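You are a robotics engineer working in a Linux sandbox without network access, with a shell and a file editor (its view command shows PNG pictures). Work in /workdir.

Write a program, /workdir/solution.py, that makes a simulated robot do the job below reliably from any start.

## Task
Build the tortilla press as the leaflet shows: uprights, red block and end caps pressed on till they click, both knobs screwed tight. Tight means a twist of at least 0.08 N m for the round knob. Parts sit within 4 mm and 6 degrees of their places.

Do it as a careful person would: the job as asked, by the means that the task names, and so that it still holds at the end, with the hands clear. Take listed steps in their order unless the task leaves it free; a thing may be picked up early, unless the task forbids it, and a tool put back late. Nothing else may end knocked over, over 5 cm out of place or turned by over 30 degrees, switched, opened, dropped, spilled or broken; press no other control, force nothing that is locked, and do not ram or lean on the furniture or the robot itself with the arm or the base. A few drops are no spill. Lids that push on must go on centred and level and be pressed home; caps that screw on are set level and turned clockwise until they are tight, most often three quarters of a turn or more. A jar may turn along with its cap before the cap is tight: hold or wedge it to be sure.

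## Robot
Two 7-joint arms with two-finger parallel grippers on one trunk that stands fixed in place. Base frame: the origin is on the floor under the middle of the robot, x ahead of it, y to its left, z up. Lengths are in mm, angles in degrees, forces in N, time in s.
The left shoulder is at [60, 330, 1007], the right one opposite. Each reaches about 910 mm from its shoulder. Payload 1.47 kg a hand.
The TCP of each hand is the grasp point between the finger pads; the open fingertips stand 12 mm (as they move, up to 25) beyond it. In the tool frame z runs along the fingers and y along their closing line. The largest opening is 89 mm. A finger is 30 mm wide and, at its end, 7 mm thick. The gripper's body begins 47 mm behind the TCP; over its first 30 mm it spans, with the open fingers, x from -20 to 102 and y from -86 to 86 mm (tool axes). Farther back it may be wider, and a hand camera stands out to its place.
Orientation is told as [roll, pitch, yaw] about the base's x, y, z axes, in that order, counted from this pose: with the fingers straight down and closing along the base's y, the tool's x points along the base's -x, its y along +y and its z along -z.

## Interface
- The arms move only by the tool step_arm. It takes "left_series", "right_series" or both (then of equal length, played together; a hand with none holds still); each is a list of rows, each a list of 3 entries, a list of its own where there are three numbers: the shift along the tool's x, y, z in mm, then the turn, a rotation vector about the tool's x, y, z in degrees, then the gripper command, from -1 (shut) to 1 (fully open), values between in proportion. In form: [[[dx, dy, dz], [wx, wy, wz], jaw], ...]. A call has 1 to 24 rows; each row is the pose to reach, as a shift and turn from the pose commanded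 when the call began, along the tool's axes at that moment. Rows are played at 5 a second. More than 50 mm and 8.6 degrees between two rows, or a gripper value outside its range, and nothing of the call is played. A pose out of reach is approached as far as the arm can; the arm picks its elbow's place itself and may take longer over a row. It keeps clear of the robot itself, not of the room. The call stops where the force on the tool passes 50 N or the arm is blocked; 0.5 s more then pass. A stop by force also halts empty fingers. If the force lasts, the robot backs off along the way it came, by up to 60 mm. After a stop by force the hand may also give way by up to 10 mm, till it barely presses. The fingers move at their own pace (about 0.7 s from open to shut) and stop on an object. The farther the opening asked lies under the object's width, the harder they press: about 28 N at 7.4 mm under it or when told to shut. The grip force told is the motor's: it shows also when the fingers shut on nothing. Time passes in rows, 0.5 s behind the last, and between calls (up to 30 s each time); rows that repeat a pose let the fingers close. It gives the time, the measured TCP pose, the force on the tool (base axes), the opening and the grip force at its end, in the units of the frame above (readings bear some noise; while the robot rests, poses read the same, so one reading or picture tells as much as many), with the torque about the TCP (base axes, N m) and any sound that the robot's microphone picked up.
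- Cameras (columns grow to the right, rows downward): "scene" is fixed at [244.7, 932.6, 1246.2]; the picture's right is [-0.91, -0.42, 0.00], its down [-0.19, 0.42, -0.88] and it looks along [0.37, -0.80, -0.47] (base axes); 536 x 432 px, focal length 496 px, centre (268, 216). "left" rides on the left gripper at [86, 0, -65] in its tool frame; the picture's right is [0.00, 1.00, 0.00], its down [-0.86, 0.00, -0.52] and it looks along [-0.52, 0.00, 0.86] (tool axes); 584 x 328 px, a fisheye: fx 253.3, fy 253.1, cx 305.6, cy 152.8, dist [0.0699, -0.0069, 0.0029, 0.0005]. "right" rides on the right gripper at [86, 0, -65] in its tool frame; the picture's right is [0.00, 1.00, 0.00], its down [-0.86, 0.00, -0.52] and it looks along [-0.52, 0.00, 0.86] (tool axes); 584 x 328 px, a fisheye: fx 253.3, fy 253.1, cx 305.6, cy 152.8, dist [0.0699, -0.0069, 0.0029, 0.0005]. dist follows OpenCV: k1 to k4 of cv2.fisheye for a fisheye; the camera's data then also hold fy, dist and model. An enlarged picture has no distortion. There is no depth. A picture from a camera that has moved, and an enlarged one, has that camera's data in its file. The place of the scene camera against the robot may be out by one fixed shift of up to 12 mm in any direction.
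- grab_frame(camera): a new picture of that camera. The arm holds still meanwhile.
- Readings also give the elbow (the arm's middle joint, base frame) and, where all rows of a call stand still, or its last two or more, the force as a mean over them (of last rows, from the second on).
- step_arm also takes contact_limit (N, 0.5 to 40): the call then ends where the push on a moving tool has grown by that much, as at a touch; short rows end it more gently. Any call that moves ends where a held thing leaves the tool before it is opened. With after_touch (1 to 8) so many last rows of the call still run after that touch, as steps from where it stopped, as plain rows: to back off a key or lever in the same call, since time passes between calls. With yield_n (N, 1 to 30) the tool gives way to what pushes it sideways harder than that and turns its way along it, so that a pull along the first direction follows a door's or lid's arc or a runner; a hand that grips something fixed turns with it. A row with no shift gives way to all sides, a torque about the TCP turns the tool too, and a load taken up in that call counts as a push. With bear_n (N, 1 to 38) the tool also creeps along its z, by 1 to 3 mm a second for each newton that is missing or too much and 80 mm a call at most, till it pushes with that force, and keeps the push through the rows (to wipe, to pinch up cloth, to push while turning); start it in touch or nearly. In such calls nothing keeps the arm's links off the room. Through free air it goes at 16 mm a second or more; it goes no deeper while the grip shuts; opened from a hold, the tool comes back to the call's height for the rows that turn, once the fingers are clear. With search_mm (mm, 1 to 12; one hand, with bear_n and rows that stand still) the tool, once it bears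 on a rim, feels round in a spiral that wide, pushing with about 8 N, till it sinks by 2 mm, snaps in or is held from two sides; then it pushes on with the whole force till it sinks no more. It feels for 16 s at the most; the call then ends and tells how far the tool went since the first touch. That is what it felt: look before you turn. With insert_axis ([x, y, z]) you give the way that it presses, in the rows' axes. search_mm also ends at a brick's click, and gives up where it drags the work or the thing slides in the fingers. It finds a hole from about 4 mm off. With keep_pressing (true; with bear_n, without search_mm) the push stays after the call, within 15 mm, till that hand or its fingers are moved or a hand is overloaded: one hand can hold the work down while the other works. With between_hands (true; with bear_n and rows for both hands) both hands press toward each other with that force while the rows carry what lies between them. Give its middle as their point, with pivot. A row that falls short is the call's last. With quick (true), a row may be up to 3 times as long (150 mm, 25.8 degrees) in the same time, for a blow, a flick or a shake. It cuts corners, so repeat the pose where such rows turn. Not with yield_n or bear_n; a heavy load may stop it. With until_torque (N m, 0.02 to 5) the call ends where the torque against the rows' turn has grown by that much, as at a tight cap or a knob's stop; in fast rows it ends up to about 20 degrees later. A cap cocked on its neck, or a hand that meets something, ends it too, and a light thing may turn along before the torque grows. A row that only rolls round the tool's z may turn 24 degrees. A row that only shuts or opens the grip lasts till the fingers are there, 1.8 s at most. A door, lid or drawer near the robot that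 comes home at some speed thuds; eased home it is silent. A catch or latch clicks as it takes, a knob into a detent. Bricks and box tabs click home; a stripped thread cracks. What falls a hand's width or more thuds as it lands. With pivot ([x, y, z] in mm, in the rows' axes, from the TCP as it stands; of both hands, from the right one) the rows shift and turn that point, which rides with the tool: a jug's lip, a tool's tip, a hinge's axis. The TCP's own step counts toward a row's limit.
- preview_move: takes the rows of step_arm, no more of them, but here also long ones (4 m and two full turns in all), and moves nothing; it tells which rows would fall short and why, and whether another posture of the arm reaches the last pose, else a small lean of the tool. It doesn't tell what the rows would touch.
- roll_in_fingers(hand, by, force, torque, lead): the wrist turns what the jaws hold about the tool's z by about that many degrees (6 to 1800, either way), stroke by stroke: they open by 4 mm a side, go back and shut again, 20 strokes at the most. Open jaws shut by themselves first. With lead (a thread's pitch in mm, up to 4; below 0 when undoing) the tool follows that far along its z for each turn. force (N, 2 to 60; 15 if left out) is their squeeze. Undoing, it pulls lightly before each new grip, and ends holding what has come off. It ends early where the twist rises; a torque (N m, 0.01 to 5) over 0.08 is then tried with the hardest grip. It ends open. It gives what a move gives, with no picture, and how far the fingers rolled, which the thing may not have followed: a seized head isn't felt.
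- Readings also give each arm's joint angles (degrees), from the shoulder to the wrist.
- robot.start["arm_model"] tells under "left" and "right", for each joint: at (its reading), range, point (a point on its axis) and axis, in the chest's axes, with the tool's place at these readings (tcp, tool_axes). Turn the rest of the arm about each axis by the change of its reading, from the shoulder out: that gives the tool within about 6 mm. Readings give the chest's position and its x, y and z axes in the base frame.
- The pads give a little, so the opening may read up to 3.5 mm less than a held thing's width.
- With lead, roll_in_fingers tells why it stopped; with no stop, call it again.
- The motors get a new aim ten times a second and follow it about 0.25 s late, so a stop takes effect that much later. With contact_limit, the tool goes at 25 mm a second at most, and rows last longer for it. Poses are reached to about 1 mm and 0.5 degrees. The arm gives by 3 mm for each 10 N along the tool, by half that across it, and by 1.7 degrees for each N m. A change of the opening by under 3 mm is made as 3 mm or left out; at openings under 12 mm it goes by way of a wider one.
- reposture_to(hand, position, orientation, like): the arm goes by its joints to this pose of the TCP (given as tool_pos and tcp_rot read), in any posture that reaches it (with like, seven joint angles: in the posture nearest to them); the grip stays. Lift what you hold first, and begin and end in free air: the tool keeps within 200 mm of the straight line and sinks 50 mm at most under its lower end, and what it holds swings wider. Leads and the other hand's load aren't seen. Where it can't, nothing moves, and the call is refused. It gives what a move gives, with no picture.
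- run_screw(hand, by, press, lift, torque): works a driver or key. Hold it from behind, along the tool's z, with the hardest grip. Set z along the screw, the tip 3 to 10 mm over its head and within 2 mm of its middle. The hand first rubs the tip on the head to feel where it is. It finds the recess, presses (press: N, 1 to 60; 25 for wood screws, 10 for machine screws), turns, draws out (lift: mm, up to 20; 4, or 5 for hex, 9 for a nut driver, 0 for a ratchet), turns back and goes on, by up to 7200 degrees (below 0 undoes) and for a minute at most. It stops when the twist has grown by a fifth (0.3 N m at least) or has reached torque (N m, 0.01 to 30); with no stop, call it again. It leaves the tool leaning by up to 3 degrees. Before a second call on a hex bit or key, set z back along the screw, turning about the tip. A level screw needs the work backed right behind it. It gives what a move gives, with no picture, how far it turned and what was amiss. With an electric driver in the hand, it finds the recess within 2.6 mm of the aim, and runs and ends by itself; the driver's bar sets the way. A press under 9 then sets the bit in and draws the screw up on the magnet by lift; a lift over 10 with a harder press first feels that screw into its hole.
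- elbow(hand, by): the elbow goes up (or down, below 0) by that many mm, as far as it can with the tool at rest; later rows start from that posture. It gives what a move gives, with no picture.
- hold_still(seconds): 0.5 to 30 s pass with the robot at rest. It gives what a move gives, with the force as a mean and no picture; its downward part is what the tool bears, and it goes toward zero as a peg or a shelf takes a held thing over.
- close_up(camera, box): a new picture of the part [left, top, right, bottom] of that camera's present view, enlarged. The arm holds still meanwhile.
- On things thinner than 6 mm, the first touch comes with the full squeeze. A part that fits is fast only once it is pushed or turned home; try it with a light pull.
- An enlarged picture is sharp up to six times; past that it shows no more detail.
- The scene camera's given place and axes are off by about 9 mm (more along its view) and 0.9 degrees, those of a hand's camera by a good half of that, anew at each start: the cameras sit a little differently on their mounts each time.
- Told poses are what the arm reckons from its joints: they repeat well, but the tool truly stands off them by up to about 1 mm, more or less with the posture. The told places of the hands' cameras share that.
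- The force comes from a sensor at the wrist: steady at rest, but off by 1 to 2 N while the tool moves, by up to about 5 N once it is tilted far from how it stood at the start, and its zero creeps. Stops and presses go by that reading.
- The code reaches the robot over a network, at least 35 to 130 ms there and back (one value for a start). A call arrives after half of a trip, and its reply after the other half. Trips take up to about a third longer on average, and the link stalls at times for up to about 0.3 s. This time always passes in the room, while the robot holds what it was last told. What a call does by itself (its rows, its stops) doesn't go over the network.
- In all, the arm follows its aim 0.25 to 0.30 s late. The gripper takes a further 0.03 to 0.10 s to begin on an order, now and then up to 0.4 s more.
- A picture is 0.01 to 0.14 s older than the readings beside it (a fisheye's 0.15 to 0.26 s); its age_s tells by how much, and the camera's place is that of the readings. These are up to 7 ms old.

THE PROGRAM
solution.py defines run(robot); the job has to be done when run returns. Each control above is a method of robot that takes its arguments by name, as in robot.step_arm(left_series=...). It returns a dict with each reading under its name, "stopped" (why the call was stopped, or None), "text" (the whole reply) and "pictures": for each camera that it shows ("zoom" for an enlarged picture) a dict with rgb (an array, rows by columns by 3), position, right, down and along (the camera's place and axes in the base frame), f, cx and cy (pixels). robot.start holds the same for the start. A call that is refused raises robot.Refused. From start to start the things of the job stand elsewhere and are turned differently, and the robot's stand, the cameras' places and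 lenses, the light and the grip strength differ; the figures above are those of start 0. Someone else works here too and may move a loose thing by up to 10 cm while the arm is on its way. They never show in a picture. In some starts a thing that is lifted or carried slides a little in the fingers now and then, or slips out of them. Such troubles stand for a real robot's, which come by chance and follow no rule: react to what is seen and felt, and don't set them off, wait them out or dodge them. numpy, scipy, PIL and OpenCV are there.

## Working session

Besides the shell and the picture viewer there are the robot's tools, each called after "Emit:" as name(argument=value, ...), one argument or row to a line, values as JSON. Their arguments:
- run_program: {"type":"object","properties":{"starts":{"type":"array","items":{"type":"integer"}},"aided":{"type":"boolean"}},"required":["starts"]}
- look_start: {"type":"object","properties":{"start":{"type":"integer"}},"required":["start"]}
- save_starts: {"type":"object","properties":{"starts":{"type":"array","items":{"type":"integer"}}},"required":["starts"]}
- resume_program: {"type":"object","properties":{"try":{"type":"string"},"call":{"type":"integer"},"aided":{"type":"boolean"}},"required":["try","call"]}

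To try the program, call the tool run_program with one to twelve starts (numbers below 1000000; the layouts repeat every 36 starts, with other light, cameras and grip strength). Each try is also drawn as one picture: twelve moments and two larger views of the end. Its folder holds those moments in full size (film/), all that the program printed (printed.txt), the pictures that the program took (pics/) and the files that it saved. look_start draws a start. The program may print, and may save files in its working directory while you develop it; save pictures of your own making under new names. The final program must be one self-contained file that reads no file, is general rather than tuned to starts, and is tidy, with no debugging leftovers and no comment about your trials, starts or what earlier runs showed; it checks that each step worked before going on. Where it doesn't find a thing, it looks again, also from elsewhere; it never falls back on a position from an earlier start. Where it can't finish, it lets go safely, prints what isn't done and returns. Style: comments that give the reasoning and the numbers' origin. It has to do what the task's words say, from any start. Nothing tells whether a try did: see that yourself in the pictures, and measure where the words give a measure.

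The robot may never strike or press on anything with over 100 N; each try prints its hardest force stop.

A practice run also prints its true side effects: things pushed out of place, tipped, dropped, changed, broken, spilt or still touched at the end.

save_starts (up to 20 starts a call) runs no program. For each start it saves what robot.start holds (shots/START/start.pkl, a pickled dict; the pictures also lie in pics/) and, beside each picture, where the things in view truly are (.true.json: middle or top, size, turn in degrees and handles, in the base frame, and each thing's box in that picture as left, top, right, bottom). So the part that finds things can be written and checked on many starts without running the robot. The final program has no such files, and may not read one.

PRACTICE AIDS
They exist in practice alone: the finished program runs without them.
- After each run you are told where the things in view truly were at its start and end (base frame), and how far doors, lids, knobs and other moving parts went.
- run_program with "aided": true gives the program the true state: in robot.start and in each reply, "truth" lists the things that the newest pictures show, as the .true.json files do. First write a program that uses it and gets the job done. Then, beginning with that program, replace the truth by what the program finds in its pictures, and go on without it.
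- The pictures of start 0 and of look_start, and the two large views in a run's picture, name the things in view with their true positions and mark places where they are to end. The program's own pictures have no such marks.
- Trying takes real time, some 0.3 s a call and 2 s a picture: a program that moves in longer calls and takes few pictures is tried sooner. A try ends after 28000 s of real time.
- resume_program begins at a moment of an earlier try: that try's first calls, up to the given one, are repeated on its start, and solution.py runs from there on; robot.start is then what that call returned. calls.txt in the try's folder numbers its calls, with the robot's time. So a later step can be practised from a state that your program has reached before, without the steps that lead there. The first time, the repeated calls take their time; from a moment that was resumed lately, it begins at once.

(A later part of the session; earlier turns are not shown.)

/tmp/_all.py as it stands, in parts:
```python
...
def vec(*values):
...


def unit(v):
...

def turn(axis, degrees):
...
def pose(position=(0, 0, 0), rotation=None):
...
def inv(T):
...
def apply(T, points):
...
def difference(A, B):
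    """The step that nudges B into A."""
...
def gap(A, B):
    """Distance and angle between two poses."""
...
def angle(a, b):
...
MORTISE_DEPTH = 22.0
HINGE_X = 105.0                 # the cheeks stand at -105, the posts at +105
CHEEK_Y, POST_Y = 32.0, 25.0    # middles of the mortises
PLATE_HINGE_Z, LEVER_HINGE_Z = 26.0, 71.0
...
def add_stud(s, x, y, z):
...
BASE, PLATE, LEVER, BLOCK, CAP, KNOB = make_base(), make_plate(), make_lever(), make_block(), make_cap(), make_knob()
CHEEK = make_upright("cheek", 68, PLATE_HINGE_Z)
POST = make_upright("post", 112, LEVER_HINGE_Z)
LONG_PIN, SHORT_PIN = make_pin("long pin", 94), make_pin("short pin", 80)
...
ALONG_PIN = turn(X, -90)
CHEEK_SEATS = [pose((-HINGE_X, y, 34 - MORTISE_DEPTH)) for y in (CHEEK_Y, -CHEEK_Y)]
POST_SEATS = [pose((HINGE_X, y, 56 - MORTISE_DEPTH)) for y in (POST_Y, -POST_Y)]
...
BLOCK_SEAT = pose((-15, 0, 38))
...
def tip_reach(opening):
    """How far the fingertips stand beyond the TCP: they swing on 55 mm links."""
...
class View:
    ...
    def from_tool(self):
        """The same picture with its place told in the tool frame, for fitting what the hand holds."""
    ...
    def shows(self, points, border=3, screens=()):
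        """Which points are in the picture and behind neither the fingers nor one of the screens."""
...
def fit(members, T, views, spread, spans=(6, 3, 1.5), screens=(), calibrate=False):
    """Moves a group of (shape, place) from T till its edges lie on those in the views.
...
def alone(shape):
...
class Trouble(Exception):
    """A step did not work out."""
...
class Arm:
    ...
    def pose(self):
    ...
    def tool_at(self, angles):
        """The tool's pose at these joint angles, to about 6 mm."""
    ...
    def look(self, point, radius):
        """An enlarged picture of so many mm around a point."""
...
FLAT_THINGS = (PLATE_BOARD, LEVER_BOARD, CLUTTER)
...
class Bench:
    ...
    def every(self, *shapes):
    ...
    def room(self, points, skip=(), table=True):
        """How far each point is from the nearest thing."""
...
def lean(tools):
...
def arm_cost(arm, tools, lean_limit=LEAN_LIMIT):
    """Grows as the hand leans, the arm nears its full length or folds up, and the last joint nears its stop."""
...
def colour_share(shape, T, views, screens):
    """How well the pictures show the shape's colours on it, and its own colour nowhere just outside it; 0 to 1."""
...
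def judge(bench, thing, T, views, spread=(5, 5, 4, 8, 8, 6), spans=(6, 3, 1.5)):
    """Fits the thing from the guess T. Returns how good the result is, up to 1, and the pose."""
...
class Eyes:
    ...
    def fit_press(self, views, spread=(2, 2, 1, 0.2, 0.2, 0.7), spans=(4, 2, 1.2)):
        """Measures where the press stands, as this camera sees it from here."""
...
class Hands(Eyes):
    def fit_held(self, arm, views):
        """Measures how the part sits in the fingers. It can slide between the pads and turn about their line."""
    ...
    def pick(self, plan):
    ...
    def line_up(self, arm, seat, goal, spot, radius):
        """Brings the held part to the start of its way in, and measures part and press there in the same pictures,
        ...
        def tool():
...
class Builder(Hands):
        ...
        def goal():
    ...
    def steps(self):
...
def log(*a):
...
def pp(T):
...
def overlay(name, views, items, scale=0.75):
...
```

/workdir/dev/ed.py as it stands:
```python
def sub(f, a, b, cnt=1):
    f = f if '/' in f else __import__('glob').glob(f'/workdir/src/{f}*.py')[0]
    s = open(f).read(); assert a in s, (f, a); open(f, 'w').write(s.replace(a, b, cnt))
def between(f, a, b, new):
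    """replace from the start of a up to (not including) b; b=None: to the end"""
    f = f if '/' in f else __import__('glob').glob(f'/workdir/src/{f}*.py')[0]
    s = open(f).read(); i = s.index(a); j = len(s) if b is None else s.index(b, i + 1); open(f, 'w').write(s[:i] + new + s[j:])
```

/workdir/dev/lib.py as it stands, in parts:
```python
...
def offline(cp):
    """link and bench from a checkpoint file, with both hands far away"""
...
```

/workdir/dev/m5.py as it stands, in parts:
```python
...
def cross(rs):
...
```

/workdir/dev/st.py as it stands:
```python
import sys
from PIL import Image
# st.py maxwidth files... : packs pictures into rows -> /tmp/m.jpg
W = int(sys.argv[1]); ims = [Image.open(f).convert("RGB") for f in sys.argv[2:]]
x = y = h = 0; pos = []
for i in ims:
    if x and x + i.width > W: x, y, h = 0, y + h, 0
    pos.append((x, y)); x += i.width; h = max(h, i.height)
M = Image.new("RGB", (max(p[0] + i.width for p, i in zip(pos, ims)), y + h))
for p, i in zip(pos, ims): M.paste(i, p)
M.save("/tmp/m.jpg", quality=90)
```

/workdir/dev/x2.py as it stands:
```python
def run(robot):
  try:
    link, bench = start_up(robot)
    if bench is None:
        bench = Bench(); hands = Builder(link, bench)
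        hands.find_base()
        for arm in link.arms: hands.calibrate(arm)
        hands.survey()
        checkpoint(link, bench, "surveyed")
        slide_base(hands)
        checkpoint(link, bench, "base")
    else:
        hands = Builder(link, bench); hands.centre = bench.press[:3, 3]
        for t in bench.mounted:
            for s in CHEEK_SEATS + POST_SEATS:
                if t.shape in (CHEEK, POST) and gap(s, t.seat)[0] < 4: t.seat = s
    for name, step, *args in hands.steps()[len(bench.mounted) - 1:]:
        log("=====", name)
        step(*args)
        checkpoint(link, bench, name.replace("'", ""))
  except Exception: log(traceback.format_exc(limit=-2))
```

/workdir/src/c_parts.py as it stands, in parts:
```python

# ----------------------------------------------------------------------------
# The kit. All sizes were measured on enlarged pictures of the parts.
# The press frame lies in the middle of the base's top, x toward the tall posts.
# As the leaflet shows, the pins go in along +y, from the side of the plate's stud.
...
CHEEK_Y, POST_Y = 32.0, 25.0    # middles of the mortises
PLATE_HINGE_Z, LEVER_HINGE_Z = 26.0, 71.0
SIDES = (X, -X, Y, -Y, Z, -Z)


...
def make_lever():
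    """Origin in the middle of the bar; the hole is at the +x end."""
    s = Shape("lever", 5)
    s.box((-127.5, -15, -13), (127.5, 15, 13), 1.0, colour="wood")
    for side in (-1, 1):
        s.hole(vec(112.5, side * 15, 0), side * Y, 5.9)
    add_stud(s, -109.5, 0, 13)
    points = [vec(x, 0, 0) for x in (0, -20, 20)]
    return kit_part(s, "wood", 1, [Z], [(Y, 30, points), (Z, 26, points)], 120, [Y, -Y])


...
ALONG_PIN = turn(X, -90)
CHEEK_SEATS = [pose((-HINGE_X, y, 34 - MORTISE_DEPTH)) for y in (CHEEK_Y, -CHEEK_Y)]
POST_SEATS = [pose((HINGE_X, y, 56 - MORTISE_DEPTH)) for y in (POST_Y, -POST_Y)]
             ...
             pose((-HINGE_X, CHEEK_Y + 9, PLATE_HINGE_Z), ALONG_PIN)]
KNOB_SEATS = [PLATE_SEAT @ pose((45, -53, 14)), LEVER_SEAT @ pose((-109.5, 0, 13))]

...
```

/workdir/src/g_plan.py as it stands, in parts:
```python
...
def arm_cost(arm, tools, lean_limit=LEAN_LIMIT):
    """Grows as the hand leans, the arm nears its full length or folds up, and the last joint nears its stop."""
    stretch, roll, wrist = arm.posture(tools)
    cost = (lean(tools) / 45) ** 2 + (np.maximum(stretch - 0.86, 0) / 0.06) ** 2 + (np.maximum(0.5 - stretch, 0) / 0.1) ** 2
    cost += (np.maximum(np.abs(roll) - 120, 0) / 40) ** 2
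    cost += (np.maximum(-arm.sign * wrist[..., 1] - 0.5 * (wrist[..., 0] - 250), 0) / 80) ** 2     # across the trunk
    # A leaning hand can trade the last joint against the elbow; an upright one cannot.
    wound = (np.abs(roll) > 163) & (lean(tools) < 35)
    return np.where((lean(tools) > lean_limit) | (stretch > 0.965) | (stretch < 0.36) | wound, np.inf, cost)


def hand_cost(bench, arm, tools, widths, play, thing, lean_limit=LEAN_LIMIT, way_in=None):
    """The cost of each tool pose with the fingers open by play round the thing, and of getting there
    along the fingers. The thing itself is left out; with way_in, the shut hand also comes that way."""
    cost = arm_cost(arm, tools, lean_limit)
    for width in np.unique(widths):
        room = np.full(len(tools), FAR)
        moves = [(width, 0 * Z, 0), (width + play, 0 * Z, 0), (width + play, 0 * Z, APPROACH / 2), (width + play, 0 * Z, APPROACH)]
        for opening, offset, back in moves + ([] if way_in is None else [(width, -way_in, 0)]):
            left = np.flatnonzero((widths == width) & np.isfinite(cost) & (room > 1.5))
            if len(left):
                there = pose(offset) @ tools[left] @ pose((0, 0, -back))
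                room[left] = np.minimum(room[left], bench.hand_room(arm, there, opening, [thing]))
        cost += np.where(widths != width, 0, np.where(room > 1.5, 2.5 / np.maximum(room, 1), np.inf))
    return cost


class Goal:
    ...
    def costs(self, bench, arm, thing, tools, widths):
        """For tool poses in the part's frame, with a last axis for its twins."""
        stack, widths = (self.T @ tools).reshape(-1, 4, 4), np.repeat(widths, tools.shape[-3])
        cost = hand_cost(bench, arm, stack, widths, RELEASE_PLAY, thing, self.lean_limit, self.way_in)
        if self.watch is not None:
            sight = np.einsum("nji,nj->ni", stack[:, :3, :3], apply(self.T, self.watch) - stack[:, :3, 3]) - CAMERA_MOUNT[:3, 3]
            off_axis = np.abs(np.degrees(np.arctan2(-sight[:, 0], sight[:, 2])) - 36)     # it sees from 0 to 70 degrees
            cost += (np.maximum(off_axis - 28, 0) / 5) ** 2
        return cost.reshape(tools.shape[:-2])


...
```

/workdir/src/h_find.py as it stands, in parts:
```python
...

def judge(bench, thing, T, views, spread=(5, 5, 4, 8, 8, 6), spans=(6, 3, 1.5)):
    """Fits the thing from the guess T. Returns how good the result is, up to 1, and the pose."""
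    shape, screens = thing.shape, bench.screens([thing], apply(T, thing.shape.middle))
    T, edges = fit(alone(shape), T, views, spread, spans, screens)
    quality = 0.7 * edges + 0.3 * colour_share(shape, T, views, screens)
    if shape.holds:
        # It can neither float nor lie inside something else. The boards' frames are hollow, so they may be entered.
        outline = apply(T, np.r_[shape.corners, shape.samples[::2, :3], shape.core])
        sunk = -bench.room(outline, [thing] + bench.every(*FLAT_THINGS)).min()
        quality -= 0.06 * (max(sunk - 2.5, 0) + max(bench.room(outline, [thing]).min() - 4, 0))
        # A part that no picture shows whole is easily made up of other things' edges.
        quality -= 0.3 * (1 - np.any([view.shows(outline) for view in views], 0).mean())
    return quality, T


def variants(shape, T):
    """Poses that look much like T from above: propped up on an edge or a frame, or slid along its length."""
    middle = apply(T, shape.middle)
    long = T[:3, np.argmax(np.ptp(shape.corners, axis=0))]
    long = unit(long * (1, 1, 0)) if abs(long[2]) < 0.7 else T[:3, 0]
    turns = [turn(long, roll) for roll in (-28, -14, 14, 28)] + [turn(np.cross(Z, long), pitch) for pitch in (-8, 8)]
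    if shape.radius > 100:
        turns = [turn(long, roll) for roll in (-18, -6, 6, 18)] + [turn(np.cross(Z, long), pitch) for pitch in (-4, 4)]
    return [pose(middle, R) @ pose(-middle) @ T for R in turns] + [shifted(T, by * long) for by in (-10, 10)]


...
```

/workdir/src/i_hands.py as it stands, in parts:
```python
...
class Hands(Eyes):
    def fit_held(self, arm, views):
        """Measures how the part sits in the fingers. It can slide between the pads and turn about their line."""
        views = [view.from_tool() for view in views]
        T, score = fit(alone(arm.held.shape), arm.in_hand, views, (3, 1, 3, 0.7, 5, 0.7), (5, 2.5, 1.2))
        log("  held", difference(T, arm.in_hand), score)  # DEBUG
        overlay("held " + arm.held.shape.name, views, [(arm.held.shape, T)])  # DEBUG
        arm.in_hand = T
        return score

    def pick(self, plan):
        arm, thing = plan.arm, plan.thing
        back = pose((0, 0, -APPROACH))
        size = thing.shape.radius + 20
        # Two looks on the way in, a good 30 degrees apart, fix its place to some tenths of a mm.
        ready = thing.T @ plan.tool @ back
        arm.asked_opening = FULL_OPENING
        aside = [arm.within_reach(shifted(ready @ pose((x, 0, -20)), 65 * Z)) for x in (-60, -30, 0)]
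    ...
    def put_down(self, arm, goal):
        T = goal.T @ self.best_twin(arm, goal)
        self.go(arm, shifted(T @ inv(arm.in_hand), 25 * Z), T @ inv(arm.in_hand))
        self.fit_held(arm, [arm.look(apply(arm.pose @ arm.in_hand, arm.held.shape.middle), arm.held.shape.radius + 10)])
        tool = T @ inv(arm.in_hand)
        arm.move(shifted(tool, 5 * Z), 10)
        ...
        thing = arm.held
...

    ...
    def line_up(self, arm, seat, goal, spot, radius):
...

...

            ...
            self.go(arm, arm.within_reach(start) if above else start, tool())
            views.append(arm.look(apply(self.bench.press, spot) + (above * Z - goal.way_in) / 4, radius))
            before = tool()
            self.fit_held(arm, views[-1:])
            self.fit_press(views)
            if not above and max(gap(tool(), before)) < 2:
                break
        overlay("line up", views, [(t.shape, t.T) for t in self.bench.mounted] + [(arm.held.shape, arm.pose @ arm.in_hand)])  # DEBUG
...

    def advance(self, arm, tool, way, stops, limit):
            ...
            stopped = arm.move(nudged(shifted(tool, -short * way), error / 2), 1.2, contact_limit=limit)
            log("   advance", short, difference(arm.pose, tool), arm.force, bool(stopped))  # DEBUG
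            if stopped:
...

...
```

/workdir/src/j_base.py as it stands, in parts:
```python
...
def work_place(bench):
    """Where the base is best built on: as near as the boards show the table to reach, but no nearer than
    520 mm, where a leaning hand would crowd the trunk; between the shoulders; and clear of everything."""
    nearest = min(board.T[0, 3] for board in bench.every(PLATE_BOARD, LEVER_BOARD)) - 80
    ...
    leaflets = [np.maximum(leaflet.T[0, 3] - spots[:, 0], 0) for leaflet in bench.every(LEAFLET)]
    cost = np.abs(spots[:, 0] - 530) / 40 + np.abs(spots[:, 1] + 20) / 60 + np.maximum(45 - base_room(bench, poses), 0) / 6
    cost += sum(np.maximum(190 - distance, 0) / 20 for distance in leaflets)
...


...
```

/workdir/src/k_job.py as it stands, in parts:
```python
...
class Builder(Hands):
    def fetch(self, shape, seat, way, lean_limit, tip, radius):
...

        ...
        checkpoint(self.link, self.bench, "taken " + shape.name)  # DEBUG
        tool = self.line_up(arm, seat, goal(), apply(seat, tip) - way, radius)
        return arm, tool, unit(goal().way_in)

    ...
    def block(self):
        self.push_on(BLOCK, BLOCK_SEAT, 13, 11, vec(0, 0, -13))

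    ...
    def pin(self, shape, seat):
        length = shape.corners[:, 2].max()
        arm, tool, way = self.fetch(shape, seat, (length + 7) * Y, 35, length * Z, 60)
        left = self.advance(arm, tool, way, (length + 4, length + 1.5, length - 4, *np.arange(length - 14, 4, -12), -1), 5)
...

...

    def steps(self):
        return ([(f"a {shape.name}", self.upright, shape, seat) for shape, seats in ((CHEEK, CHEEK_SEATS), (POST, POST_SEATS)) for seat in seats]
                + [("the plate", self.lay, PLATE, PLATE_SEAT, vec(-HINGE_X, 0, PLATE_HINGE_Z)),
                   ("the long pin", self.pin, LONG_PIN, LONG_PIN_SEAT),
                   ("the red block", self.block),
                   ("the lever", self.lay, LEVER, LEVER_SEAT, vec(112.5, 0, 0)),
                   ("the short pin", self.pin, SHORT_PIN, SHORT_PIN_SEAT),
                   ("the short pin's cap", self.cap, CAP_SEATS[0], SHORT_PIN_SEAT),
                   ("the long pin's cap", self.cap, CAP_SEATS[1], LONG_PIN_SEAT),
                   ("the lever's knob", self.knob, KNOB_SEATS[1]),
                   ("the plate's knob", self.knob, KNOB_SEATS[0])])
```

```bash
cd /workdir && cat > /tmp/e1.py <<'EOF'
exec(open('/workdir/dev/ed.py').read())
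sub('c', "PLATE_HINGE_Z, LEVER_HINGE_Z = 26.0, 71.0", "PLATE_HINGE_Z, LEVER_HINGE_Z = 27.2, 71.2")
sub('c', "add_stud(s, -109.5, 0, 13)", "add_stud(s, -110.3, 0, 13)")
sub('c', "LEVER_SEAT @ pose((-109.5, 0, 13))", "LEVER_SEAT @ pose((-110.3, 0, 13))")
sub('c', "SIDES = (X, -X, Y, -Y, Z, -Z)\n", "")
# planner
between('g', "    # A leaning hand can trade the last joint", "def hand_cost", '''    return np.where((lean(tools) > lean_limit) | (stretch > 0.965) | (stretch < 0.36), np.inf, cost)


''')
sub('g', """            off_axis = np.abs(np.degrees(np.arctan2(-sight[:, 0], sight[:, 2])) - 36)     # it sees from 0 to 70 degrees
            cost += (np.maximum(off_axis - 28, 0) / 5) ** 2
""", """            off_axis = np.abs(np.degrees(np.arctan2(-sight[:, 0], sight[:, 2])) - 32)     # it sees from -5 to 68 degrees
            cost += np.minimum((np.maximum(off_axis - 32, 0) / 5) ** 2, 4)
""")
# judge
between('h', "def judge(", "def variants", '''def judge(bench, thing, T, views, spread=(5, 5, 4, 8, 8, 6), spans=(6, 3, 1.5)):
    """Fits the thing from the guess T. Returns how good the result is, up to 1, and the pose."""
    shape, screens = thing.shape, bench.screens([thing], apply(T, thing.shape.middle))
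    T, edges = fit(alone(shape), T, views, spread, spans, screens)
    quality = 0.7 * edges + 0.3 * colour_share(shape, T, views, screens)
    if shape.holds and not engaged(shape, inv(bench.press) @ T):
        # It can neither float nor lie inside something else. The boards' frames are hollow, so they may be entered.
        outline = apply(T, np.r_[shape.corners, shape.samples[::2, :3], shape.core])
        sunk = -bench.room(outline, [thing] + bench.every(*FLAT_THINGS)).min()
        quality -= 0.06 * (max(sunk - 2.5, 0) + max(bench.room(outline, [thing]).min() - 4, 0))
        # A part that no picture shows whole is easily made up of other things' edges.
        quality -= 0.3 * (1 - np.any([view.shows(outline) for view in views], 0).mean())
    return quality, T


def engaged(shape, T):
    """Whether a part at T in the press frame is at one of its seats, or on the line along which it goes there."""
    return any(np.linalg.norm(local[:2, 3]) < 5 + 0.1 * shape.radius and -90 < local[2, 3] < 25 and angle(local[:3, 2], Z) < 12
               for local in (inv(seat) @ T for seat in SEATS[shape]))


''')
between('c', "CHEEK_SEATS = [", "\n\n# ------", '''SEATS = {CHEEK: [pose((-HINGE_X, y, 34 - MORTISE_DEPTH)) for y in (CHEEK_Y, -CHEEK_Y)],
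         POST: [pose((HINGE_X, y, 56 - MORTISE_DEPTH)) for y in (POST_Y, -POST_Y)],
         PLATE: [pose()],
         LONG_PIN: [pose((-HINGE_X, -CHEEK_Y - 9, PLATE_HINGE_Z), ALONG_PIN)],
         BLOCK: [pose((-15, 0, 38))],
         LEVER: [pose((HINGE_X - 112.5, 0, LEVER_HINGE_Z))],
         SHORT_PIN: [pose((HINGE_X, -POST_Y - 9, LEVER_HINGE_Z), ALONG_PIN)],
         CAP: [pose((HINGE_X, POST_Y + 9, LEVER_HINGE_Z), ALONG_PIN), pose((-HINGE_X, CHEEK_Y + 9, PLATE_HINGE_Z), ALONG_PIN)],
         KNOB: [pose((HINGE_X - 112.5 - 110.3, 0, LEVER_HINGE_Z + 13)), pose((45, -53, 14))]}
''')
# held part
between('i', "    def fit_held(", "    def pick(", '''    def fit_held(self, arm, refine=True):
        """Measures how the part sits in the fingers. The hand's own camera tells little of its depth and pitch, so it
        is taken to sit about as it was gripped, unless it fits clearly better slid along the pads or turned on them."""
        shape = arm.held.shape
        views = [arm.look(apply(arm.pose @ arm.in_hand, shape.middle), shape.radius + 10).from_tool()]
        still, score = fit(alone(shape), arm.in_hand, views, (0.3, 0.5, 0.3, 0.5, 0.6, 0.5), (2, 1.2))
        pads = (0, 0, tip_reach(arm.width) - 8)
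        guesses = [pose(pads + vec(x, 0, z), turn(Y, pitch)) @ inv(pose(pads)) @ arm.in_hand
                   for x, z, pitch in itertools.product((-6, 0, 6), (0, 6), (-12, 0, 12))]
        slid, better = max((fit(alone(shape), T, views, (3, 0.5, 3, 0.5, 5, 0.5), (5, 2.5, 1.2)) for T in guesses),
                           key=lambda result: result[1])
        log("  held", difference(still, arm.in_hand), score, "slid", difference(slid, arm.in_hand), better)  # DEBUG
        if better > score + 0.08:
            arm.in_hand = slid
        elif refine:
            arm.in_hand = still
        overlay("held " + shape.name, views, [(shape, arm.in_hand)])  # DEBUG

''')
sub('i', "        self.fit_held(arm, [arm.look(apply(arm.pose @ arm.in_hand, arm.held.shape.middle), arm.held.shape.radius + 10)])\n", "        self.fit_held(arm)\n")
sub('i', """            views.append(arm.look(apply(self.bench.press, spot) + (above * Z - goal.way_in) / 4, radius))
            before = tool()
            self.fit_held(arm, views[-1:])
            self.fit_press(views)
""", """            before = tool()
            self.fit_held(arm, refine=not views)
            views.append(arm.look(apply(self.bench.press, spot), radius))
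            self.fit_press(views)
""")
between('k', "    def steps(self):", None, '''    def steps(self):
        return ([(f"a {shape.name}", self.upright, shape, seat) for shape in (CHEEK, POST) for seat in SEATS[shape]]
                + [("the plate", self.lay, PLATE, SEATS[PLATE][0], vec(-HINGE_X, 0, PLATE_HINGE_Z)),
                   ("the long pin", self.pin, LONG_PIN, SEATS[LONG_PIN][0]),
                   ("the red block", self.block),
                   ("the lever", self.lay, LEVER, SEATS[LEVER][0], vec(112.5, 0, 0)),
                   ("the short pin", self.pin, SHORT_PIN, SEATS[SHORT_PIN][0]),
                   ("the short pin's cap", self.cap, SEATS[CAP][0], SEATS[SHORT_PIN][0]),
                   ("the long pin's cap", self.cap, SEATS[CAP][1], SEATS[LONG_PIN][0]),
                   ("the lever's knob", self.knob, SEATS[KNOB][0]),
                   ("the plate's knob", self.knob, SEATS[KNOB][1])])
''')
sub('k', "BLOCK, BLOCK_SEAT, 13", "BLOCK, SEATS[BLOCK][0], 13")
sub('/workdir/dev/x2.py', """        for t in bench.mounted:
            for s in CHEEK_SEATS + POST_SEATS:
                if t.shape in (CHEEK, POST) and gap(s, t.seat)[0] < 4: t.seat = s
""", "")
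EOF
python3 /tmp/e1.py && ls runs/017_start7/cp_* && python3 dev/build.py dev/x2.py runs/017_start7/cp_0501_the_plate.json && dev/lg 017 7 40
```

```text
runs/017_start7/cp_0074_surveyed.json
runs/017_start7/cp_0107_base.json
runs/017_start7/cp_0173_taken_cheek.json
runs/017_start7/cp_0200_a_cheek.json
runs/017_start7/cp_0247_taken_cheek.json
runs/017_start7/cp_0277_a_cheek.json
runs/017_start7/cp_0320_taken_post.json
runs/017_start7/cp_0345_a_post.json
runs/017_start7/cp_0420_taken_post.json
runs/017_start7/cp_0447_a_post.json
runs/017_start7/cp_0471_taken_plate.json
runs/017_start7/cp_0501_the_plate.json
runs/017_start7/cp_0531_taken_long_pin.json
2096 lines
 held [ 0.5 -0.2 -0.5 0. -0.5 0. ] 0.78
 press [-0.1 0.5 -1. 0.1 -0.2 -0.5] 0.89
 held [-0.6 -0. -0.4 -0. 0.4 0. ] 0.78
 press [ 0.1 0. 0.3 -0. 0.1 0. ] 0.82
 advance 36 [-0.4 -0.6 35.8 0.1 -0.1 -0.2] [-0.5 -0.9 -3.8] False
 advance 33 [-0. -0.6 33.1 0.1 -0.1 -0.2] [-0.8 -1. -3.8] False
 advance 27 [ 0.3 -0.3 27.1 0.4 0.3 0.2] [ 0.1 -0.6 -3.6] False
 advance 16 [ 0.4 0.4 15.2 0.1 -0.1 0.3] [-0.8 -0.7 -4. ] False
 advance 6 [ 0.2 0.4 6.2 0.1 -0. 0.2] [-0.4 -0.7 -3.9] False
 advance 2.50 [-0.4 -0.5 3.6 -0.1 -0.1 -0.3] [-0.7 -0.6 -2.3] False
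 advance -3 [-0.4 -0.5 3.5 -0. 0.1 -0.3] [-0.5 -0.9 -2.3] True
unwind left [ 29.3 45. 14.6 70.6 -21.1 77.6 144. ] False
 press [ 0.7 -0.8 1.7 0.2 -0. -0.1] 0.71
 measure plate 0.59 [-1.2 -0.9 0.6][-0.3 -0.1 -0.1]
hinge off by [-1.2 -0.6 0.4]
== checkpoint 501 the plate t = 771.20
===== the long pin
unwind right [ 6.1 -33.2 -24.4 133.7 -13.4 77. -71.5] False
unwind right [-10.1 20.8 13.9 112.5 8.6 36.3 130.9] False
inspect long pin 2 0.71 [ 604.1 -267.6 760.3][ 99.9 -88.6 80.2] ((0.30), (2.11))
plan long pin right 11.47 [ 577.7 -267.1 782.1][178.5 -29.8 0.8] 36.00 True
 pick fit 0.68 [ 0.8 0.3 -2.1 3.9 -1.5 -1.1]
 grip 19.90 20 [-0.8 -0.1 0.6 -0.1 -0. 0.1]
== checkpoint 531 taken long pin t = 811.50
 held [ 11.7 -0.1 3.1 -0.1 -11.5 0.2] 0.64
 press [ 1.6 0.5 -0.5 -0.1 -0.1 -0. ] 0.73
 held [ 0.3 -0.1 -3.7 0. -0.6 -0. ] 0.66
 press [-0.4 0. 0.8 -0. -0. 0.1] 0.66
 held [ 0. -0.4 -1.9 0.1 0.1 -0.1] 0.68
 press [-0.1 -0. 0.5 -0. -0.1 -0.1] 0.62
 advance 98.00 [-97.7 -11.1 0.3 0.2 -0. 0.2] [-1.1 -0.4 -0.6] False
 advance 95.50 [-94.7 -10.9 -0.3 0.2 -0. -0.2] [-1.1 -0.3 -0.4] False
 advance 90.00 [-89.3 -10. -0. -0.2 0.3 -0.2] [-0.9 -0.2 -0.6] False
 advance 80.00 [-84.7 -10. -0.5 -0.2 0.1 0.1] [-1.6 -0.3 -0.7] True
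Traceback (most recent call last):
 File "solution.py", line 2081, in run
 step(*args)
 File "solution.py", line 1897, in pin
 raise Trouble(f"the {shape.name} does not go through")
<run_path>.Trouble: the long pin does not go through
```

```bash
cd /workdir && tail -22 runs/017_start7/calls_log.txt | cut -c1-420
```

```text
#526 t=805.9 hold_still {'seconds': 0.5}
#527 t=805.9 close_up {'camera': 'right', 'box': [178, 70, 431, 86]}
#528 t=807.2 step_arm {'right_series': 3} r p=[571.5, -267.8, 791.5] r=[-2.9, 31.3, 177.6] F=[-1.0, -0.7, 0.3] M=[0.1, -0.09, 0.07] o=36.3 g=0.0 q=[32, 24, -36, 137, -57, -16, 64]
#529 t=808.9 step_arm {'right_series': 5, 'contact_limit': 7} r p=[577.1, -267.8, 779.9] r=[-2.9, 31.2, 177.6] F=[-1.1, -0.5, 0.3] M=[0.08, -0.13, 0.04] o=36.3 g=0.0 q=[33, 27, -36, 136, -55, -18, 64]
#530 t=810.1 step_arm {'right_series': 1} r p=[577.1, -267.9, 780.0] r=[-2.8, 31.2, 177.6] F=[-1.0, -1.2, 0.4] M=[0.06, -0.1, 0.05] o=19.9 g=27.5 q=[33, 27, -36, 136, -55, -18, 64]
#531 t=811.5 step_arm {'right_series': 3} r p=[576.9, -267.9, 819.1] r=[-2.8, 31.2, 177.6] F=[-1.5, -0.1, -0.3] M=[0.02, -0.15, 0.0] o=19.9 g=28.1 q=[12, 16, -14, 136, -60, -7, 63]
#532 t=811.5 preview_move {'right_series': 18} || every row is in reach
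#533 t=815.2 step_arm {'right_series': 15} r p=[387.0, 66.9, 868.3] r=[-0.4, 30.4, -173.6] F=[-1.0, -0.5, -0.2] M=[0.06, -0.07, 0.04] o=19.9 g=28.3 q=[-54, -21, 109, 135, -13, 19, 65]
#534 t=816.3 hold_still {'seconds': 0.5}
#535 t=816.3 close_up {'camera': 'right', 'box': [206, 53, 405, 69]}
#536 t=816.3 preview_move {'right_series': 8} || every row is in reach
#537 t=818.2 step_arm {'right_series': 5} r p=[373.7, 64.6, 809.1] r=[0.4, 41.5, -172.8] F=[-1.0, -0.3, -0.1] M=[0.05, -0.03, 0.04] o=19.9 g=27.9 q=[-52, -40, 112, 141, -15, 2, 81]
#538 t=819.3 hold_still {'seconds': 0.5}
#539 t=819.3 close_up {'camera': 'right', 'box': [184, 21, 427, 37]}
#540 t=819.3 preview_move {'right_series': 4} || every row is in reach
#541 t=820.4 step_arm {'right_series': 1} r p=[374.9, 65.4, 807.3] r=[-0.2, 42.5, -173.3] F=[-1.2, -0.3, -0.4] M=[0.05, -0.08, 0.04] o=19.9 g=27.7 q=[-51, -42, 112, 141, -15, 1, 82]
#542 t=821.4 hold_still {'seconds': 0.5}
#543 t=821.4 close_up {'camera': 'right', 'box': [183, 23, 428, 39]}
#544 t=823.0 step_arm {'right_series': 4, 'contact_limit': 5} r p=[379.0, 65.7, 806.8] r=[-0.2, 42.4, -173.3] F=[-1.1, -0.4, -0.6] M=[0.06, -0.1, 0.05] o=19.9 g=28.0 q=[-53, -42, 112, 141, -15, 0, 81]
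#545 t=824.2 step_arm {'right_series': 3, 'contact_limit': 5} r p=[382.0, 65.9, 806.2] r=[-0.2, 42.4, -173.7] F=[-1.1, -0.3, -0.4] M=[0.04, -0.07, 0.03] o=19.9 g=27.9 q=[-53, -42, 113, 140, -15, 1, 81]
#546 t=825.9 step_arm {'right_series': 5, 'contact_limit': 5} r p=[387.4, 66.8, 806.5] r=[0.3, 42.0, -173.3] F=[-0.9, -0.2, -0.6] M=[0.03, -0.08, 0.02] o=19.9 g=28.2 q=[-55, -41, 114, 139, -15, 1, 80]
#547 t=828.2 step_arm {'right_series': 9, 'contact_limit': 5} r p=[392.0, 66.8, 806.0] r=[0.4, 42.2, -173.0] F=[-1.6, -0.3, -0.7] M=[0.02, -0.06, 0.02] o=19.9 g=27.7 q=[-56, -42, 114, 139, -15, 0, 80] || stopped in row 9 (right hand): the force on the tool changed by as much as was asked; the commanded pose now lies on the row's line, as far along as the tool got
```

```bash
cd /workdir && python3 - <<'EOF'
exec(open('dev/lib.py').read())
link, bench = offline('runs/017_start7/cp_0501_the_plate.json')
arm = link.arms[1]
print(arm.model['range'])
def pts(arm, angles):
    model, T = arm.model, arm.chest; out=[]
    for point, R in zip(np.array(model["point"]), turn(unit(np.array(model["axis"])), (angles - model["at"])[:, None])):
        out.append(apply(T, point))
        T = T @ pose(point - R @ point, R)
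    return np.array(out)
for q in ([-53,-42,112,141,-15,0,81],[-54,-21,109,135,-13,19,65]):
    print(np.round(pts(arm, vec(*q)))); print(pp(arm.tool_at(vec(*q))))
print(pp(bench.press))
EOF
ls runs/017_start7/film | head -20
```

```text
[[-175.0, 175.0], [-116.0, 118.0], [-175.0, 175.0], [-3.0, 181.0], [-175.0, 175.0], [-95.0, 178.0], [-175.0, 175.0]]
[[  60. -330. 1007.]
 [  60. -330. 1007.]
 [ -58. -173. 1225.]
 [ -28. -132. 1212.]
 [ 218.  -33.  981.]
 [ 218.  -33.  981.]
 [ 283.   50.  917.]]
[383.8 61.1 807.3][179.7 -42.7 6.8]
[[  60. -330. 1007.]
 [  60. -330. 1007.]
 [  -2. -245. 1281.]
 [  29. -203. 1275.]
 [ 243.  -19. 1065.]
 [ 243.  -19. 1065.]
 [ 312.   58.  998.]]
[387.2 67 869][-179.8 -30.6 6.2]
[566.9 -18.3 774.3][0.2 0.1 -83.4]
00_0s.png
01_27s.png
02_60s.png
03_112s.png
04_150s.png
05_194s.png
06_269s.png
07_333s.png
08_411s.png
09_511s.png
10_672s.png
11_828s.png
```

View /workdir/runs/017_start7/film/11_828s.png

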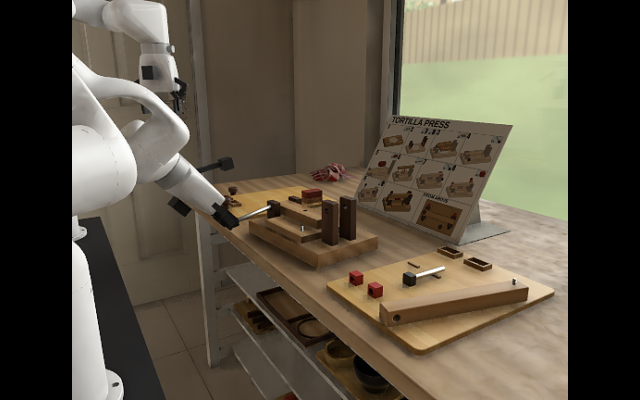

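```bash
cd /workdir && cat > /tmp/e1.py <<'EOF'
exec(open('/workdir/dev/ed.py').read())
sub('g', """    return np.where((lean(tools) > lean_limit) | (stretch > 0.965)""", """    cost += (np.maximum(290 - np.hypot(wrist[..., 0], 0.7 * wrist[..., 1]), 0) / 25) ** 2           # close before it
    return np.where((lean(tools) > lean_limit) | (stretch > 0.965)""")
sub('g', """    cost = arm_cost(arm, tools, lean_limit)
    for width""", """    cost = arm_cost(arm, tools, lean_limit)
    if way_in is not None:
        cost = np.maximum(cost, arm_cost(arm, pose(-way_in) @ tools, lean_limit))
    for width""")
sub('j', "np.abs(spots[:, 0] - 530) / 40", "np.abs(spots[:, 0] - 560) / 40")
sub('j', "520 mm, where", "560 mm, where")
sub('k', "(length + 7) * Y, 35, length * Z, 60)", "(length + 7) * Y, 20, length * Z, 50)")
sub('k', "        tool = self.line_up(arm, seat, goal(), apply(seat, tip) - way, radius)", "        tool = self.line_up(arm, seat, goal(), apply(seat, tip) - way + 7 * unit(way), radius)")
sub('i', """            log("   advance", short""", """            astray = np.linalg.norm(np.cross(arm.pose[:3, 3] - tool[:3, 3], way))
            if astray > 3 and not stopped:
                raise Trouble(f"the {arm.side} arm cannot keep to its line")
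            log("   advance", short""")
EOF
python3 /tmp/e1.py && python3 dev/build.py dev/x2.py runs/017_start7/cp_0501_the_plate.json
```

```text
2102 lines
```

Emit:
resume_program(
  try="017_start7",
  call=501,
)

```text
start 7: the program ran to its end; ended at 996 s after 161 calls; force stops 0; side effects: press lever is still touched; picture: runs/018_start7/film.png
truly, at the start (base frame, mm): press base middle [640.0, 4.0, 757.0], turned 75.0 degrees; press plate middle [707.0, 443.0, 769.0], turned -179.0 degrees; press lever middle [599.0, -425.0, 768.0], turned 166.0 degrees; long pin middle [643.0, -267.0, 760.0], turned -90.0 degrees; short pin middle [637.0, -321.0, 760.0], turned -90.0 degrees; short cheek middle [725.0, 322.0, 759.0], turned 148.0 degrees; short cheek middle [487.0, 255.0, 759.0], turned -108.0 degrees; tall post middle [833.0, -278.0, 755.0], turned 132.0 degrees; tall post middle [772.0, -201.0, 749.0], turned -105.0 degrees; pressure block middle [730.0, 248.0, 769.0], turned 0.0 degrees; red end cap middle [518.0, -267.0, 760.0], turned -90.0 degrees; red end cap middle [519.0, -321.0, 760.0], turned -90.0 degrees; round knob middle [480.0, 317.0, 766.0], turned -150.0 degrees; round knob middle [560.0, 474.0, 756.0], turned -70.0 degrees; press plate board middle [640.0, 335.0, 750.0], turned -90.0 degrees; press lever board middle [635.0, -355.0, 750.0], turned -90.0 degrees
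truly, at the end (base frame, mm): press base middle [567.0, -18.0, 757.0], turned -83.0 degrees; press plate middle [567.0, 4.0, 793.0], turned -83.0 degrees; press lever middle [570.0, -9.0, 894.0], turned -84.0 degrees; long pin middle [553.0, 85.0, 800.0], turned -83.0 degrees; short pin middle [637.0, -321.0, 760.0], turned -90.0 degrees; short cheek middle [523.0, 83.0, 786.0], turned 97.0 degrees; short cheek middle [587.0, 90.0, 786.0], turned 97.0 degrees; tall post middle [554.0, -125.0, 808.0], turned 97.0 degrees; tall post middle [604.0, -119.0, 808.0], turned 97.0 degrees; pressure block middle [568.0, -4.0, 816.0], turned -84.0 degrees; red end cap middle [518.0, -267.0, 760.0], turned -90.0 degrees; red end cap middle [519.0, -321.0, 760.0], turned -90.0 degrees; round knob middle [480.0, 317.0, 766.0], turned -150.0 degrees; round knob middle [560.0, 474.0, 756.0], turned -70.0 degrees; cork rest middle [730.0, 248.0, 758.0], turned -90.0 degrees; press leaflet middle [932.0, -18.0, 873.0], turned -91.0 degrees
```

```bash
cd /workdir && dev/lg 018 7 90; ls runs/018_start7
```

```text
===== the long pin
unwind right [6.1 -33.2 -24.4 133.7 -13.4 77 -71.5] False
unwind right [-9.9 20.6 13.5 112.7 8.3 36.3 131.4] False
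inspect long pin 2 0.71 [604.2 -267.5 760.2][95 -87.5 85.1] (0.31 3.08)
plan long pin right 6.23 [586.3 -266.6 782.2][-177.5 -0.2 -179.9] 36.00 True
 pick fit 0.68 [-0.1 0 0.7 2.6 0 -0.1]
 grip 19.90 20 [-0.5 0.3 0 0.3 0.1 0]
== checkpoint 531 taken long pin t = 806.80
 held [-0.2 -0.1 -0.3 0 -0.2 0.3] 0.77 slid [-1.9 -0.2 0.9 0 -0.6 0.2] 0.79
 press [1.2 0.7 0.9 -0.1 0.1 0] 0.80
 held [0 -0.3 0 0 0 0.2] 0.80 slid [-1.4 -0.3 1 0 -0.3 0.2] 0.82
 press [0.4 0 0.1 -0.1 0.1 0.1] 0.79
 advance 98.00 [-96.4 -11.4 -0.5 -0.2 -0.2 -0.2] [-0.6 -1 -0.5] False
 advance 95.50 [-95.2 -10.6 0.7 0.2 0.3 -0.2] [-0.4 -1 -0.8] False
 advance 90.00 [-89.4 -11.1 -0.7 -0.2 -0.1 0.3] [-0.4 -1 -0.6] False
 advance 80.00 [-79.7 -10.3 -0.3 -0.2 -0.1 0.3] [-0.5 -1.1 -0.5] False
 advance 68.00 [-66.8 -7.7 -0.2 0.1 0.3 -0.2] [-0.6 -1 -0.4] False
 advance 56.00 [-55.8 -6.4 0.4 0.1 0.3 -0.2] [-0.5 -1.2 -0.5] False
 advance 44.00 [-43.8 -5.4 -0.3 -0.2 0 -0.2] [-0.7 -1 -0.5] False
 advance 32.00 [-32.1 -3.8 0.1 0.2 -0.2 0.3] [-0.7 -1.3 -1.1] False
 advance 20.00 [-20 -2.4 0 0.3 -0.3 0.2] [-0.5 -1.2 -0.6] False
 advance 8.00 [-7.8 -0.9 -0.2 -0.2 0.1 0.2] [-0.7 -0.9 -0.5] False
 advance -1 [-1.5 0.3 -0.2 -0.3 0.2 0.1] [-4.9 -2.3 0.6] False
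== checkpoint 554 the long pin t = 842.70
===== the red block
unwind left [15.9 -35.1 -31.9 132.9 -17.8 78.5 42.5] False
unwind left [18.3 40.6 -10.8 80.7 -6.8 50.9 -120.4] False
inspect block 2 0.74 [729.3 248.4 766.6][7.9 -0.2 0.1] (1.57 3.98)
plan block left 2.03 [722.8 243.7 800][-171.8 -15.1 -2] 48.00 True
 pick fit 0.96 [-0.8 0.1 -1.9 -6.1 1.6 0.3]
 grip 32.40 32 [0.7 -0.6 0 -0.2 -0.1 -0.1]
== checkpoint 584 taken block t = 883.20
 held [0.4 -0.1 0 -0.6 -0.7 0.4] 0.94 slid [1.3 -0.1 -0.8 -0.8 2 0.1] 0.92
 press [-2 0.2 -2.3 0.1 0.1 -0.6] 0.83
 held [0.1 0.1 0.3 -0.4 0.1 0] 0.94 slid [0 0.1 0.4 -0.3 -0.1 0.1] 0.94
 press [0 0.5 0.4 0.3 0.1 -0.1] 0.81
 advance 14.50 [0 0.5 14.1 -0.2 0.1 -0.1] [-1.5 -1.4 -0.6] False
 advance 12.50 [-0.2 0.2 12.9 0.2 -0.1 -0.1] [-1.3 -1.6 -0.3] False
 advance 8 [0.2 0.4 8.8 0.3 -0.2 -0.1] [-1.4 -0.5 1.9] False
 advance 0 [0 0.3 8.6 0.2 -0.1 -0.2] [-1.3 -1.3 -0.5] True
 feel in None [2.6 -0.8 -1.7 -0.1 -0.1 -0.9] [-5.9 -0.1 8.6]
 advance 12 [0.5 0 11.8 -0.1 -0.1 0.3] [-1.4 -1.3 -0.2] False
 advance -4 [0 -0.4 1.8 -0.1 -0.1 0.3] [-1.3 -1.2 0.6] True
 bear 14 [1.1 -3 1.5 0 -0.2 -0.2] [-3.8 0.2 12.6] 0
 bear 26 [0.6 -2.4 0.5 -0.1 -0.4 -0.3] [-10.3 6.1 27.2] 1
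== checkpoint 608 the red block t = 928.60
===== the lever
unwind right [-10.7 -29.8 -11.7 133.8 -5.7 75.6 -99.2] False
inspect lever 2 0.74 [599 -425.4 763.6][1 0.3 165.9] (0.73 2.00)
plan lever right 1.31 [599 -424.9 788.2][179 -0.3 -14.1] 46.00 True
unwind right [72.3 76.1 -103.6 119.5 72.4 79.6 175.3] False
 pick fit 0.82 [0.5 1 -2.5 4.7 0.1 0]
 grip 30.00 30 [-0.6 0.2 -0.2 -0.2 -0.1 0.1]
== checkpoint 639 taken lever t = 970.40
 held [0 0 0.7 0 0.7 0] 0.81 slid [-7.6 -0.7 5 -0.1 0.8 0] 0.89
 press [1.6 -1.3 0.7 -0.4 -0.3 -0.5] 0.33
 held [0 -0.3 -0.6 0 1.3 0.2] 0.81 slid [-6.1 -0.6 1 -0.1 0.1 0] 0.90
 press [1.9 -2.9 -0.9 0.1 0.5 0.2] 0.45
 held [0 -0.4 -0.1 -0.1 0 0] 0.84 slid [-0.1 -0.4 -0.1 -0.1 0 0] 0.90
 press [0.2 -0.3 0 0.1 0.1 0.2] 0.50
 advance 36 [0.1 -0.2 36.2 -0.1 -0.1 -0.2] [-0.4 -1.1 -1.1] False
 advance 33 [-0.2 -0.3 32.5 -0.1 0 0.3] [-0.4 -1 -1.2] False
 advance 27 [0.1 -0.1 28.2 -0.2 -0.1 0.3] [0.1 -1.7 1.9] False
 advance 16 [0 0.8 17.1 0 -0.3 0.2] [0.7 0.2 2.4] False
 advance 6 [-0.1 0.2 4.8 -0.1 -0.2 0.1] [-0.2 -0.1 3.2] False
 advance 2.50 [0 0.3 4.7 0 -0.2 0] [-1.6 -0.9 6.1] False
 advance -3 [0.3 0.5 4.5 0.4 -0.2 -0.1] [-0.5 -0.6 1.4] True
Traceback (most recent call last):
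 File "solution.py", line 2098, in run
 step(*args)
 File "solution.py", line 1902, in lay
 raise Trouble(f"the {shape.name} does not go between the uprights")
<run_path>.Trouble: the lever does not go between the uprights
calls.txt
calls_log.txt
cp_0531_taken_long_pin.json
cp_0554_the_long_pin.json
cp_0584_taken_block.json
cp_0608_the_red_block.json
cp_0639_taken_lever.json
film
film.png
log.txt
ov_519_inspect_long_pin.jpg
ov_527_pick_long_pin.jpg
ov_535_held_long_pin.jpg
ov_540_held_long_pin.jpg
ov_541_line_up.jpg
ov_572_inspect_block.jpg
ov_580_pick_block.jpg
ov_588_held_block.jpg
ov_593_held_block.jpg
ov_594_line_up.jpg
ov_623_inspect_lever.jpg
ov_635_pick_lever.jpg
ov_643_held_lever.jpg
ov_648_held_lever.jpg
ov_653_held_lever.jpg
ov_654_line_up.jpg
pics
printed.txt
solution.py
views.txt
```

```bash
cd /workdir/runs/018_start7 && python3 ../../dev/st.py 1750 ov_635_pick_lever.jpg ov_643_held_lever.jpg ov_648_held_lever.jpg ov_653_held_lever.jpg ov_654_line_up.jpg; grep -n "^#6[3-6]" calls_log.txt | cut -c1-250 | tail -32
```

```text
130:#631 t=961.3 close_up {'camera': 'right', 'box': [119, 47, 489, 63]}
131:#632 t=961.3 preview_move {'right_series': 3} || every row is in reach
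132:#633 t=962.8 step_arm {'right_series': 3} r p=[599.0, -424.3, 824.0] r=[0.9, -0.1, 165.8] F=[-0.5, -1.0, 0.0] M=[0.17, -0.08, 0.0] o=46.4 g=0.0 q=[-9, 25, -1, 109, -1, 47, 5]
133:#634 t=963.9 hold_still {'seconds': 0.5}
134:#635 t=963.9 close_up {'camera': 'right', 'box': [113, 157, 498, 173]}
135:#636 t=965.4 step_arm {'right_series': 3} r p=[600.0, -426.7, 799.8] r=[-3.4, -0.7, 165.9] F=[-0.4, -0.9, 0.2] M=[0.15, -0.08, -0.01] o=46.4 g=0.0 q=[-12, 28, 1, 109, 4, 44, 0]
136:#637 t=967.0 step_arm {'right_series': 5, 'contact_limit': 7} r p=[598.9, -425.7, 785.4] r=[-3.4, -0.8, 165.9] F=[-0.7, -0.6, 0.2] M=[0.11, -0.1, -0.01] o=46.4 g=0.0 q=[-12, 29, 1, 109, 4, 42, 0]
137:#638 t=969.0 step_arm {'right_series': 1} r p=[599.8, -425.8, 786.4] r=[-3.4, -1.1, 165.8] F=[-1.4, -0.8, 2.9] M=[0.11, 0.08, -0.02] o=30.0 g=27.7 q=[-12, 29, 1, 109, 4, 43, 0]
138:#639 t=970.4 step_arm {'right_series': 3} r p=[599.3, -426.7, 825.0] r=[-3.7, -1.0, 165.8] F=[-0.8, -0.8, -1.1] M=[0.14, -0.12, -0.01] o=30.0 g=28.5 q=[-12, 25, 1, 108, 4, 48, 0]
139:#640 t=970.4 preview_move {'right_series': 22} || every row is in reach
140:#641 t=974.9 step_arm {'right_series': 19} r p=[565.5, -10.2, 953.9] r=[0.1, 0.5, -83.8] F=[-0.4, -1.0, -1.3] M=[0.16, -0.07, 0.0] o=30.0 g=28.4 q=[12, 27, 26, 85, -12, 70, -57]
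141:#642 t=975.9 hold_still {'seconds': 0.5}
142:#643 t=975.9 close_up {'camera': 'right', 'box': [115, 195, 496, 211]}
143:#644 t=975.9 close_up {'camera': 'right', 'box': [182, 241, 429, 257]}
144:#645 t=975.9 preview_move {'right_series': 4} || every row is in reach
145:#646 t=977.9 step_arm {'right_series': 1} r p=[568.0, -11.2, 910.4] r=[-0.2, -1.0, -84.8] F=[-0.6, -0.9, -1.7] M=[0.15, -0.09, 0.0] o=30.0 g=27.6 q=[14, 30, 24, 88, -14, 66, -54]
146:#647 t=979.0 hold_still {'seconds': 0.5}
147:#648 t=979.0 close_up {'camera': 'right', 'box': [115, 193, 496, 209]}
148:#649 t=979.0 close_up {'camera': 'right', 'box': [157, 275, 454, 291]}
149:#650 t=979.0 preview_move {'right_series': 4} || every row is in reach
150:#651 t=981.1 step_arm {'right_series': 1} r p=[570.1, -9.4, 909.9] r=[-0.5, -0.7, -84.3] F=[-0.6, -1.0, -1.4] M=[0.17, -0.11, 0.0] o=30.0 g=28.2 q=[14, 31, 24, 87, -14, 66, -55]
151:#652 t=982.2 hold_still {'seconds': 0.5}
152:#653 t=982.2 close_up {'camera': 'right', 'box': [115, 201, 495, 217]}
153:#654 t=982.2 close_up {'camera': 'right', 'box': [158, 279, 453, 295]}
154:#655 t=983.8 step_arm {'right_series': 3, 'contact_limit': 5} r p=[570.6, -8.7, 906.6] r=[-0.5, -0.7, -84.3] F=[-0.4, -1.1, -1.1] M=[0.18, -0.06, 0.0] o=30.0 g=28.3 q=[14, 32, 24, 87, -14, 66, -55]
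155:#656 t=985.0 step_arm {'right_series': 3, 'contact_limit': 5} r p=[570.3, -8.8, 902.9] r=[-0.6, -0.7, -83.8] F=[-0.4, -1.0, -1.2] M=[0.16, -0.06, 0.0] o=30.0 g=27.4 q=[14, 32, 24, 87, -14, 65, -55]
156:#657 t=986.6 step_arm {'right_series': 5, 'contact_limit': 5} r p=[570.6, -8.6, 898.6] r=[-0.5, -0.8, -83.8] F=[0.1, -1.7, 1.9] M=[-0.17, -0.15, 0.03] o=30.0 g=28.0 q=[14, 32, 24, 87, -14, 65, -55]
157:#658 t=989.4 step_arm {'right_series': 11, 'contact_limit': 5} r p=[570.5, -7.7, 887.5] r=[-0.3, -0.6, -83.9] F=[0.7, 0.2, 2.4] M=[-0.17, -0.21, 0.15] o=30.0 g=27.9 q=[14, 32, 24, 88, -15, 63, -55]
158:#659 t=992.1 step_arm {'right_series': 10, 'contact_limit': 5} r p=[570.4, -8.3, 875.2] r=[-0.4, -0.7, -84.0] F=[-0.2, -0.1, 3.2] M=[-0.17, -0.2, 0.08] o=30.0 g=28.2 q=[14, 33, 24, 89, -15, 61, -55]
159:#660 t=993.1 step_arm {'right_series': 2, 'contact_limit': 5} r p=[570.5, -8.2, 875.1] r=[-0.4, -0.6, -84.1] F=[-1.6, -0.9, 6.1] M=[-0.15, -0.19, 0.06] o=30.0 g=27.7 q=[14, 33, 24, 89, -15, 61, -54]
160:#661 t=994.7 step_arm {'right_series': 7, 'contact_limit': 5} r p=[570.8, -8.0, 874.9] r=[-0.4, -0.2, -84.2] F=[-0.5, -0.6, 1.4] M=[0.25, -0.14, -0.01] o=30.0 g=28.1 q=[14, 33, 24, 89, -15, 61, -55] || stopped in row 5 (right hand): the force on 
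161:#662 t=996.1 step_arm {'right_series': 4} r p=[570.1, -9.0, 910.2] r=[-1.2, -0.3, -84.3] F=[-0.6, -1.1, -1.5] M=[0.18, -0.1, 0.0] o=30.0 g=27.7 q=[13, 32, 24, 86, -13, 67, -56]
```

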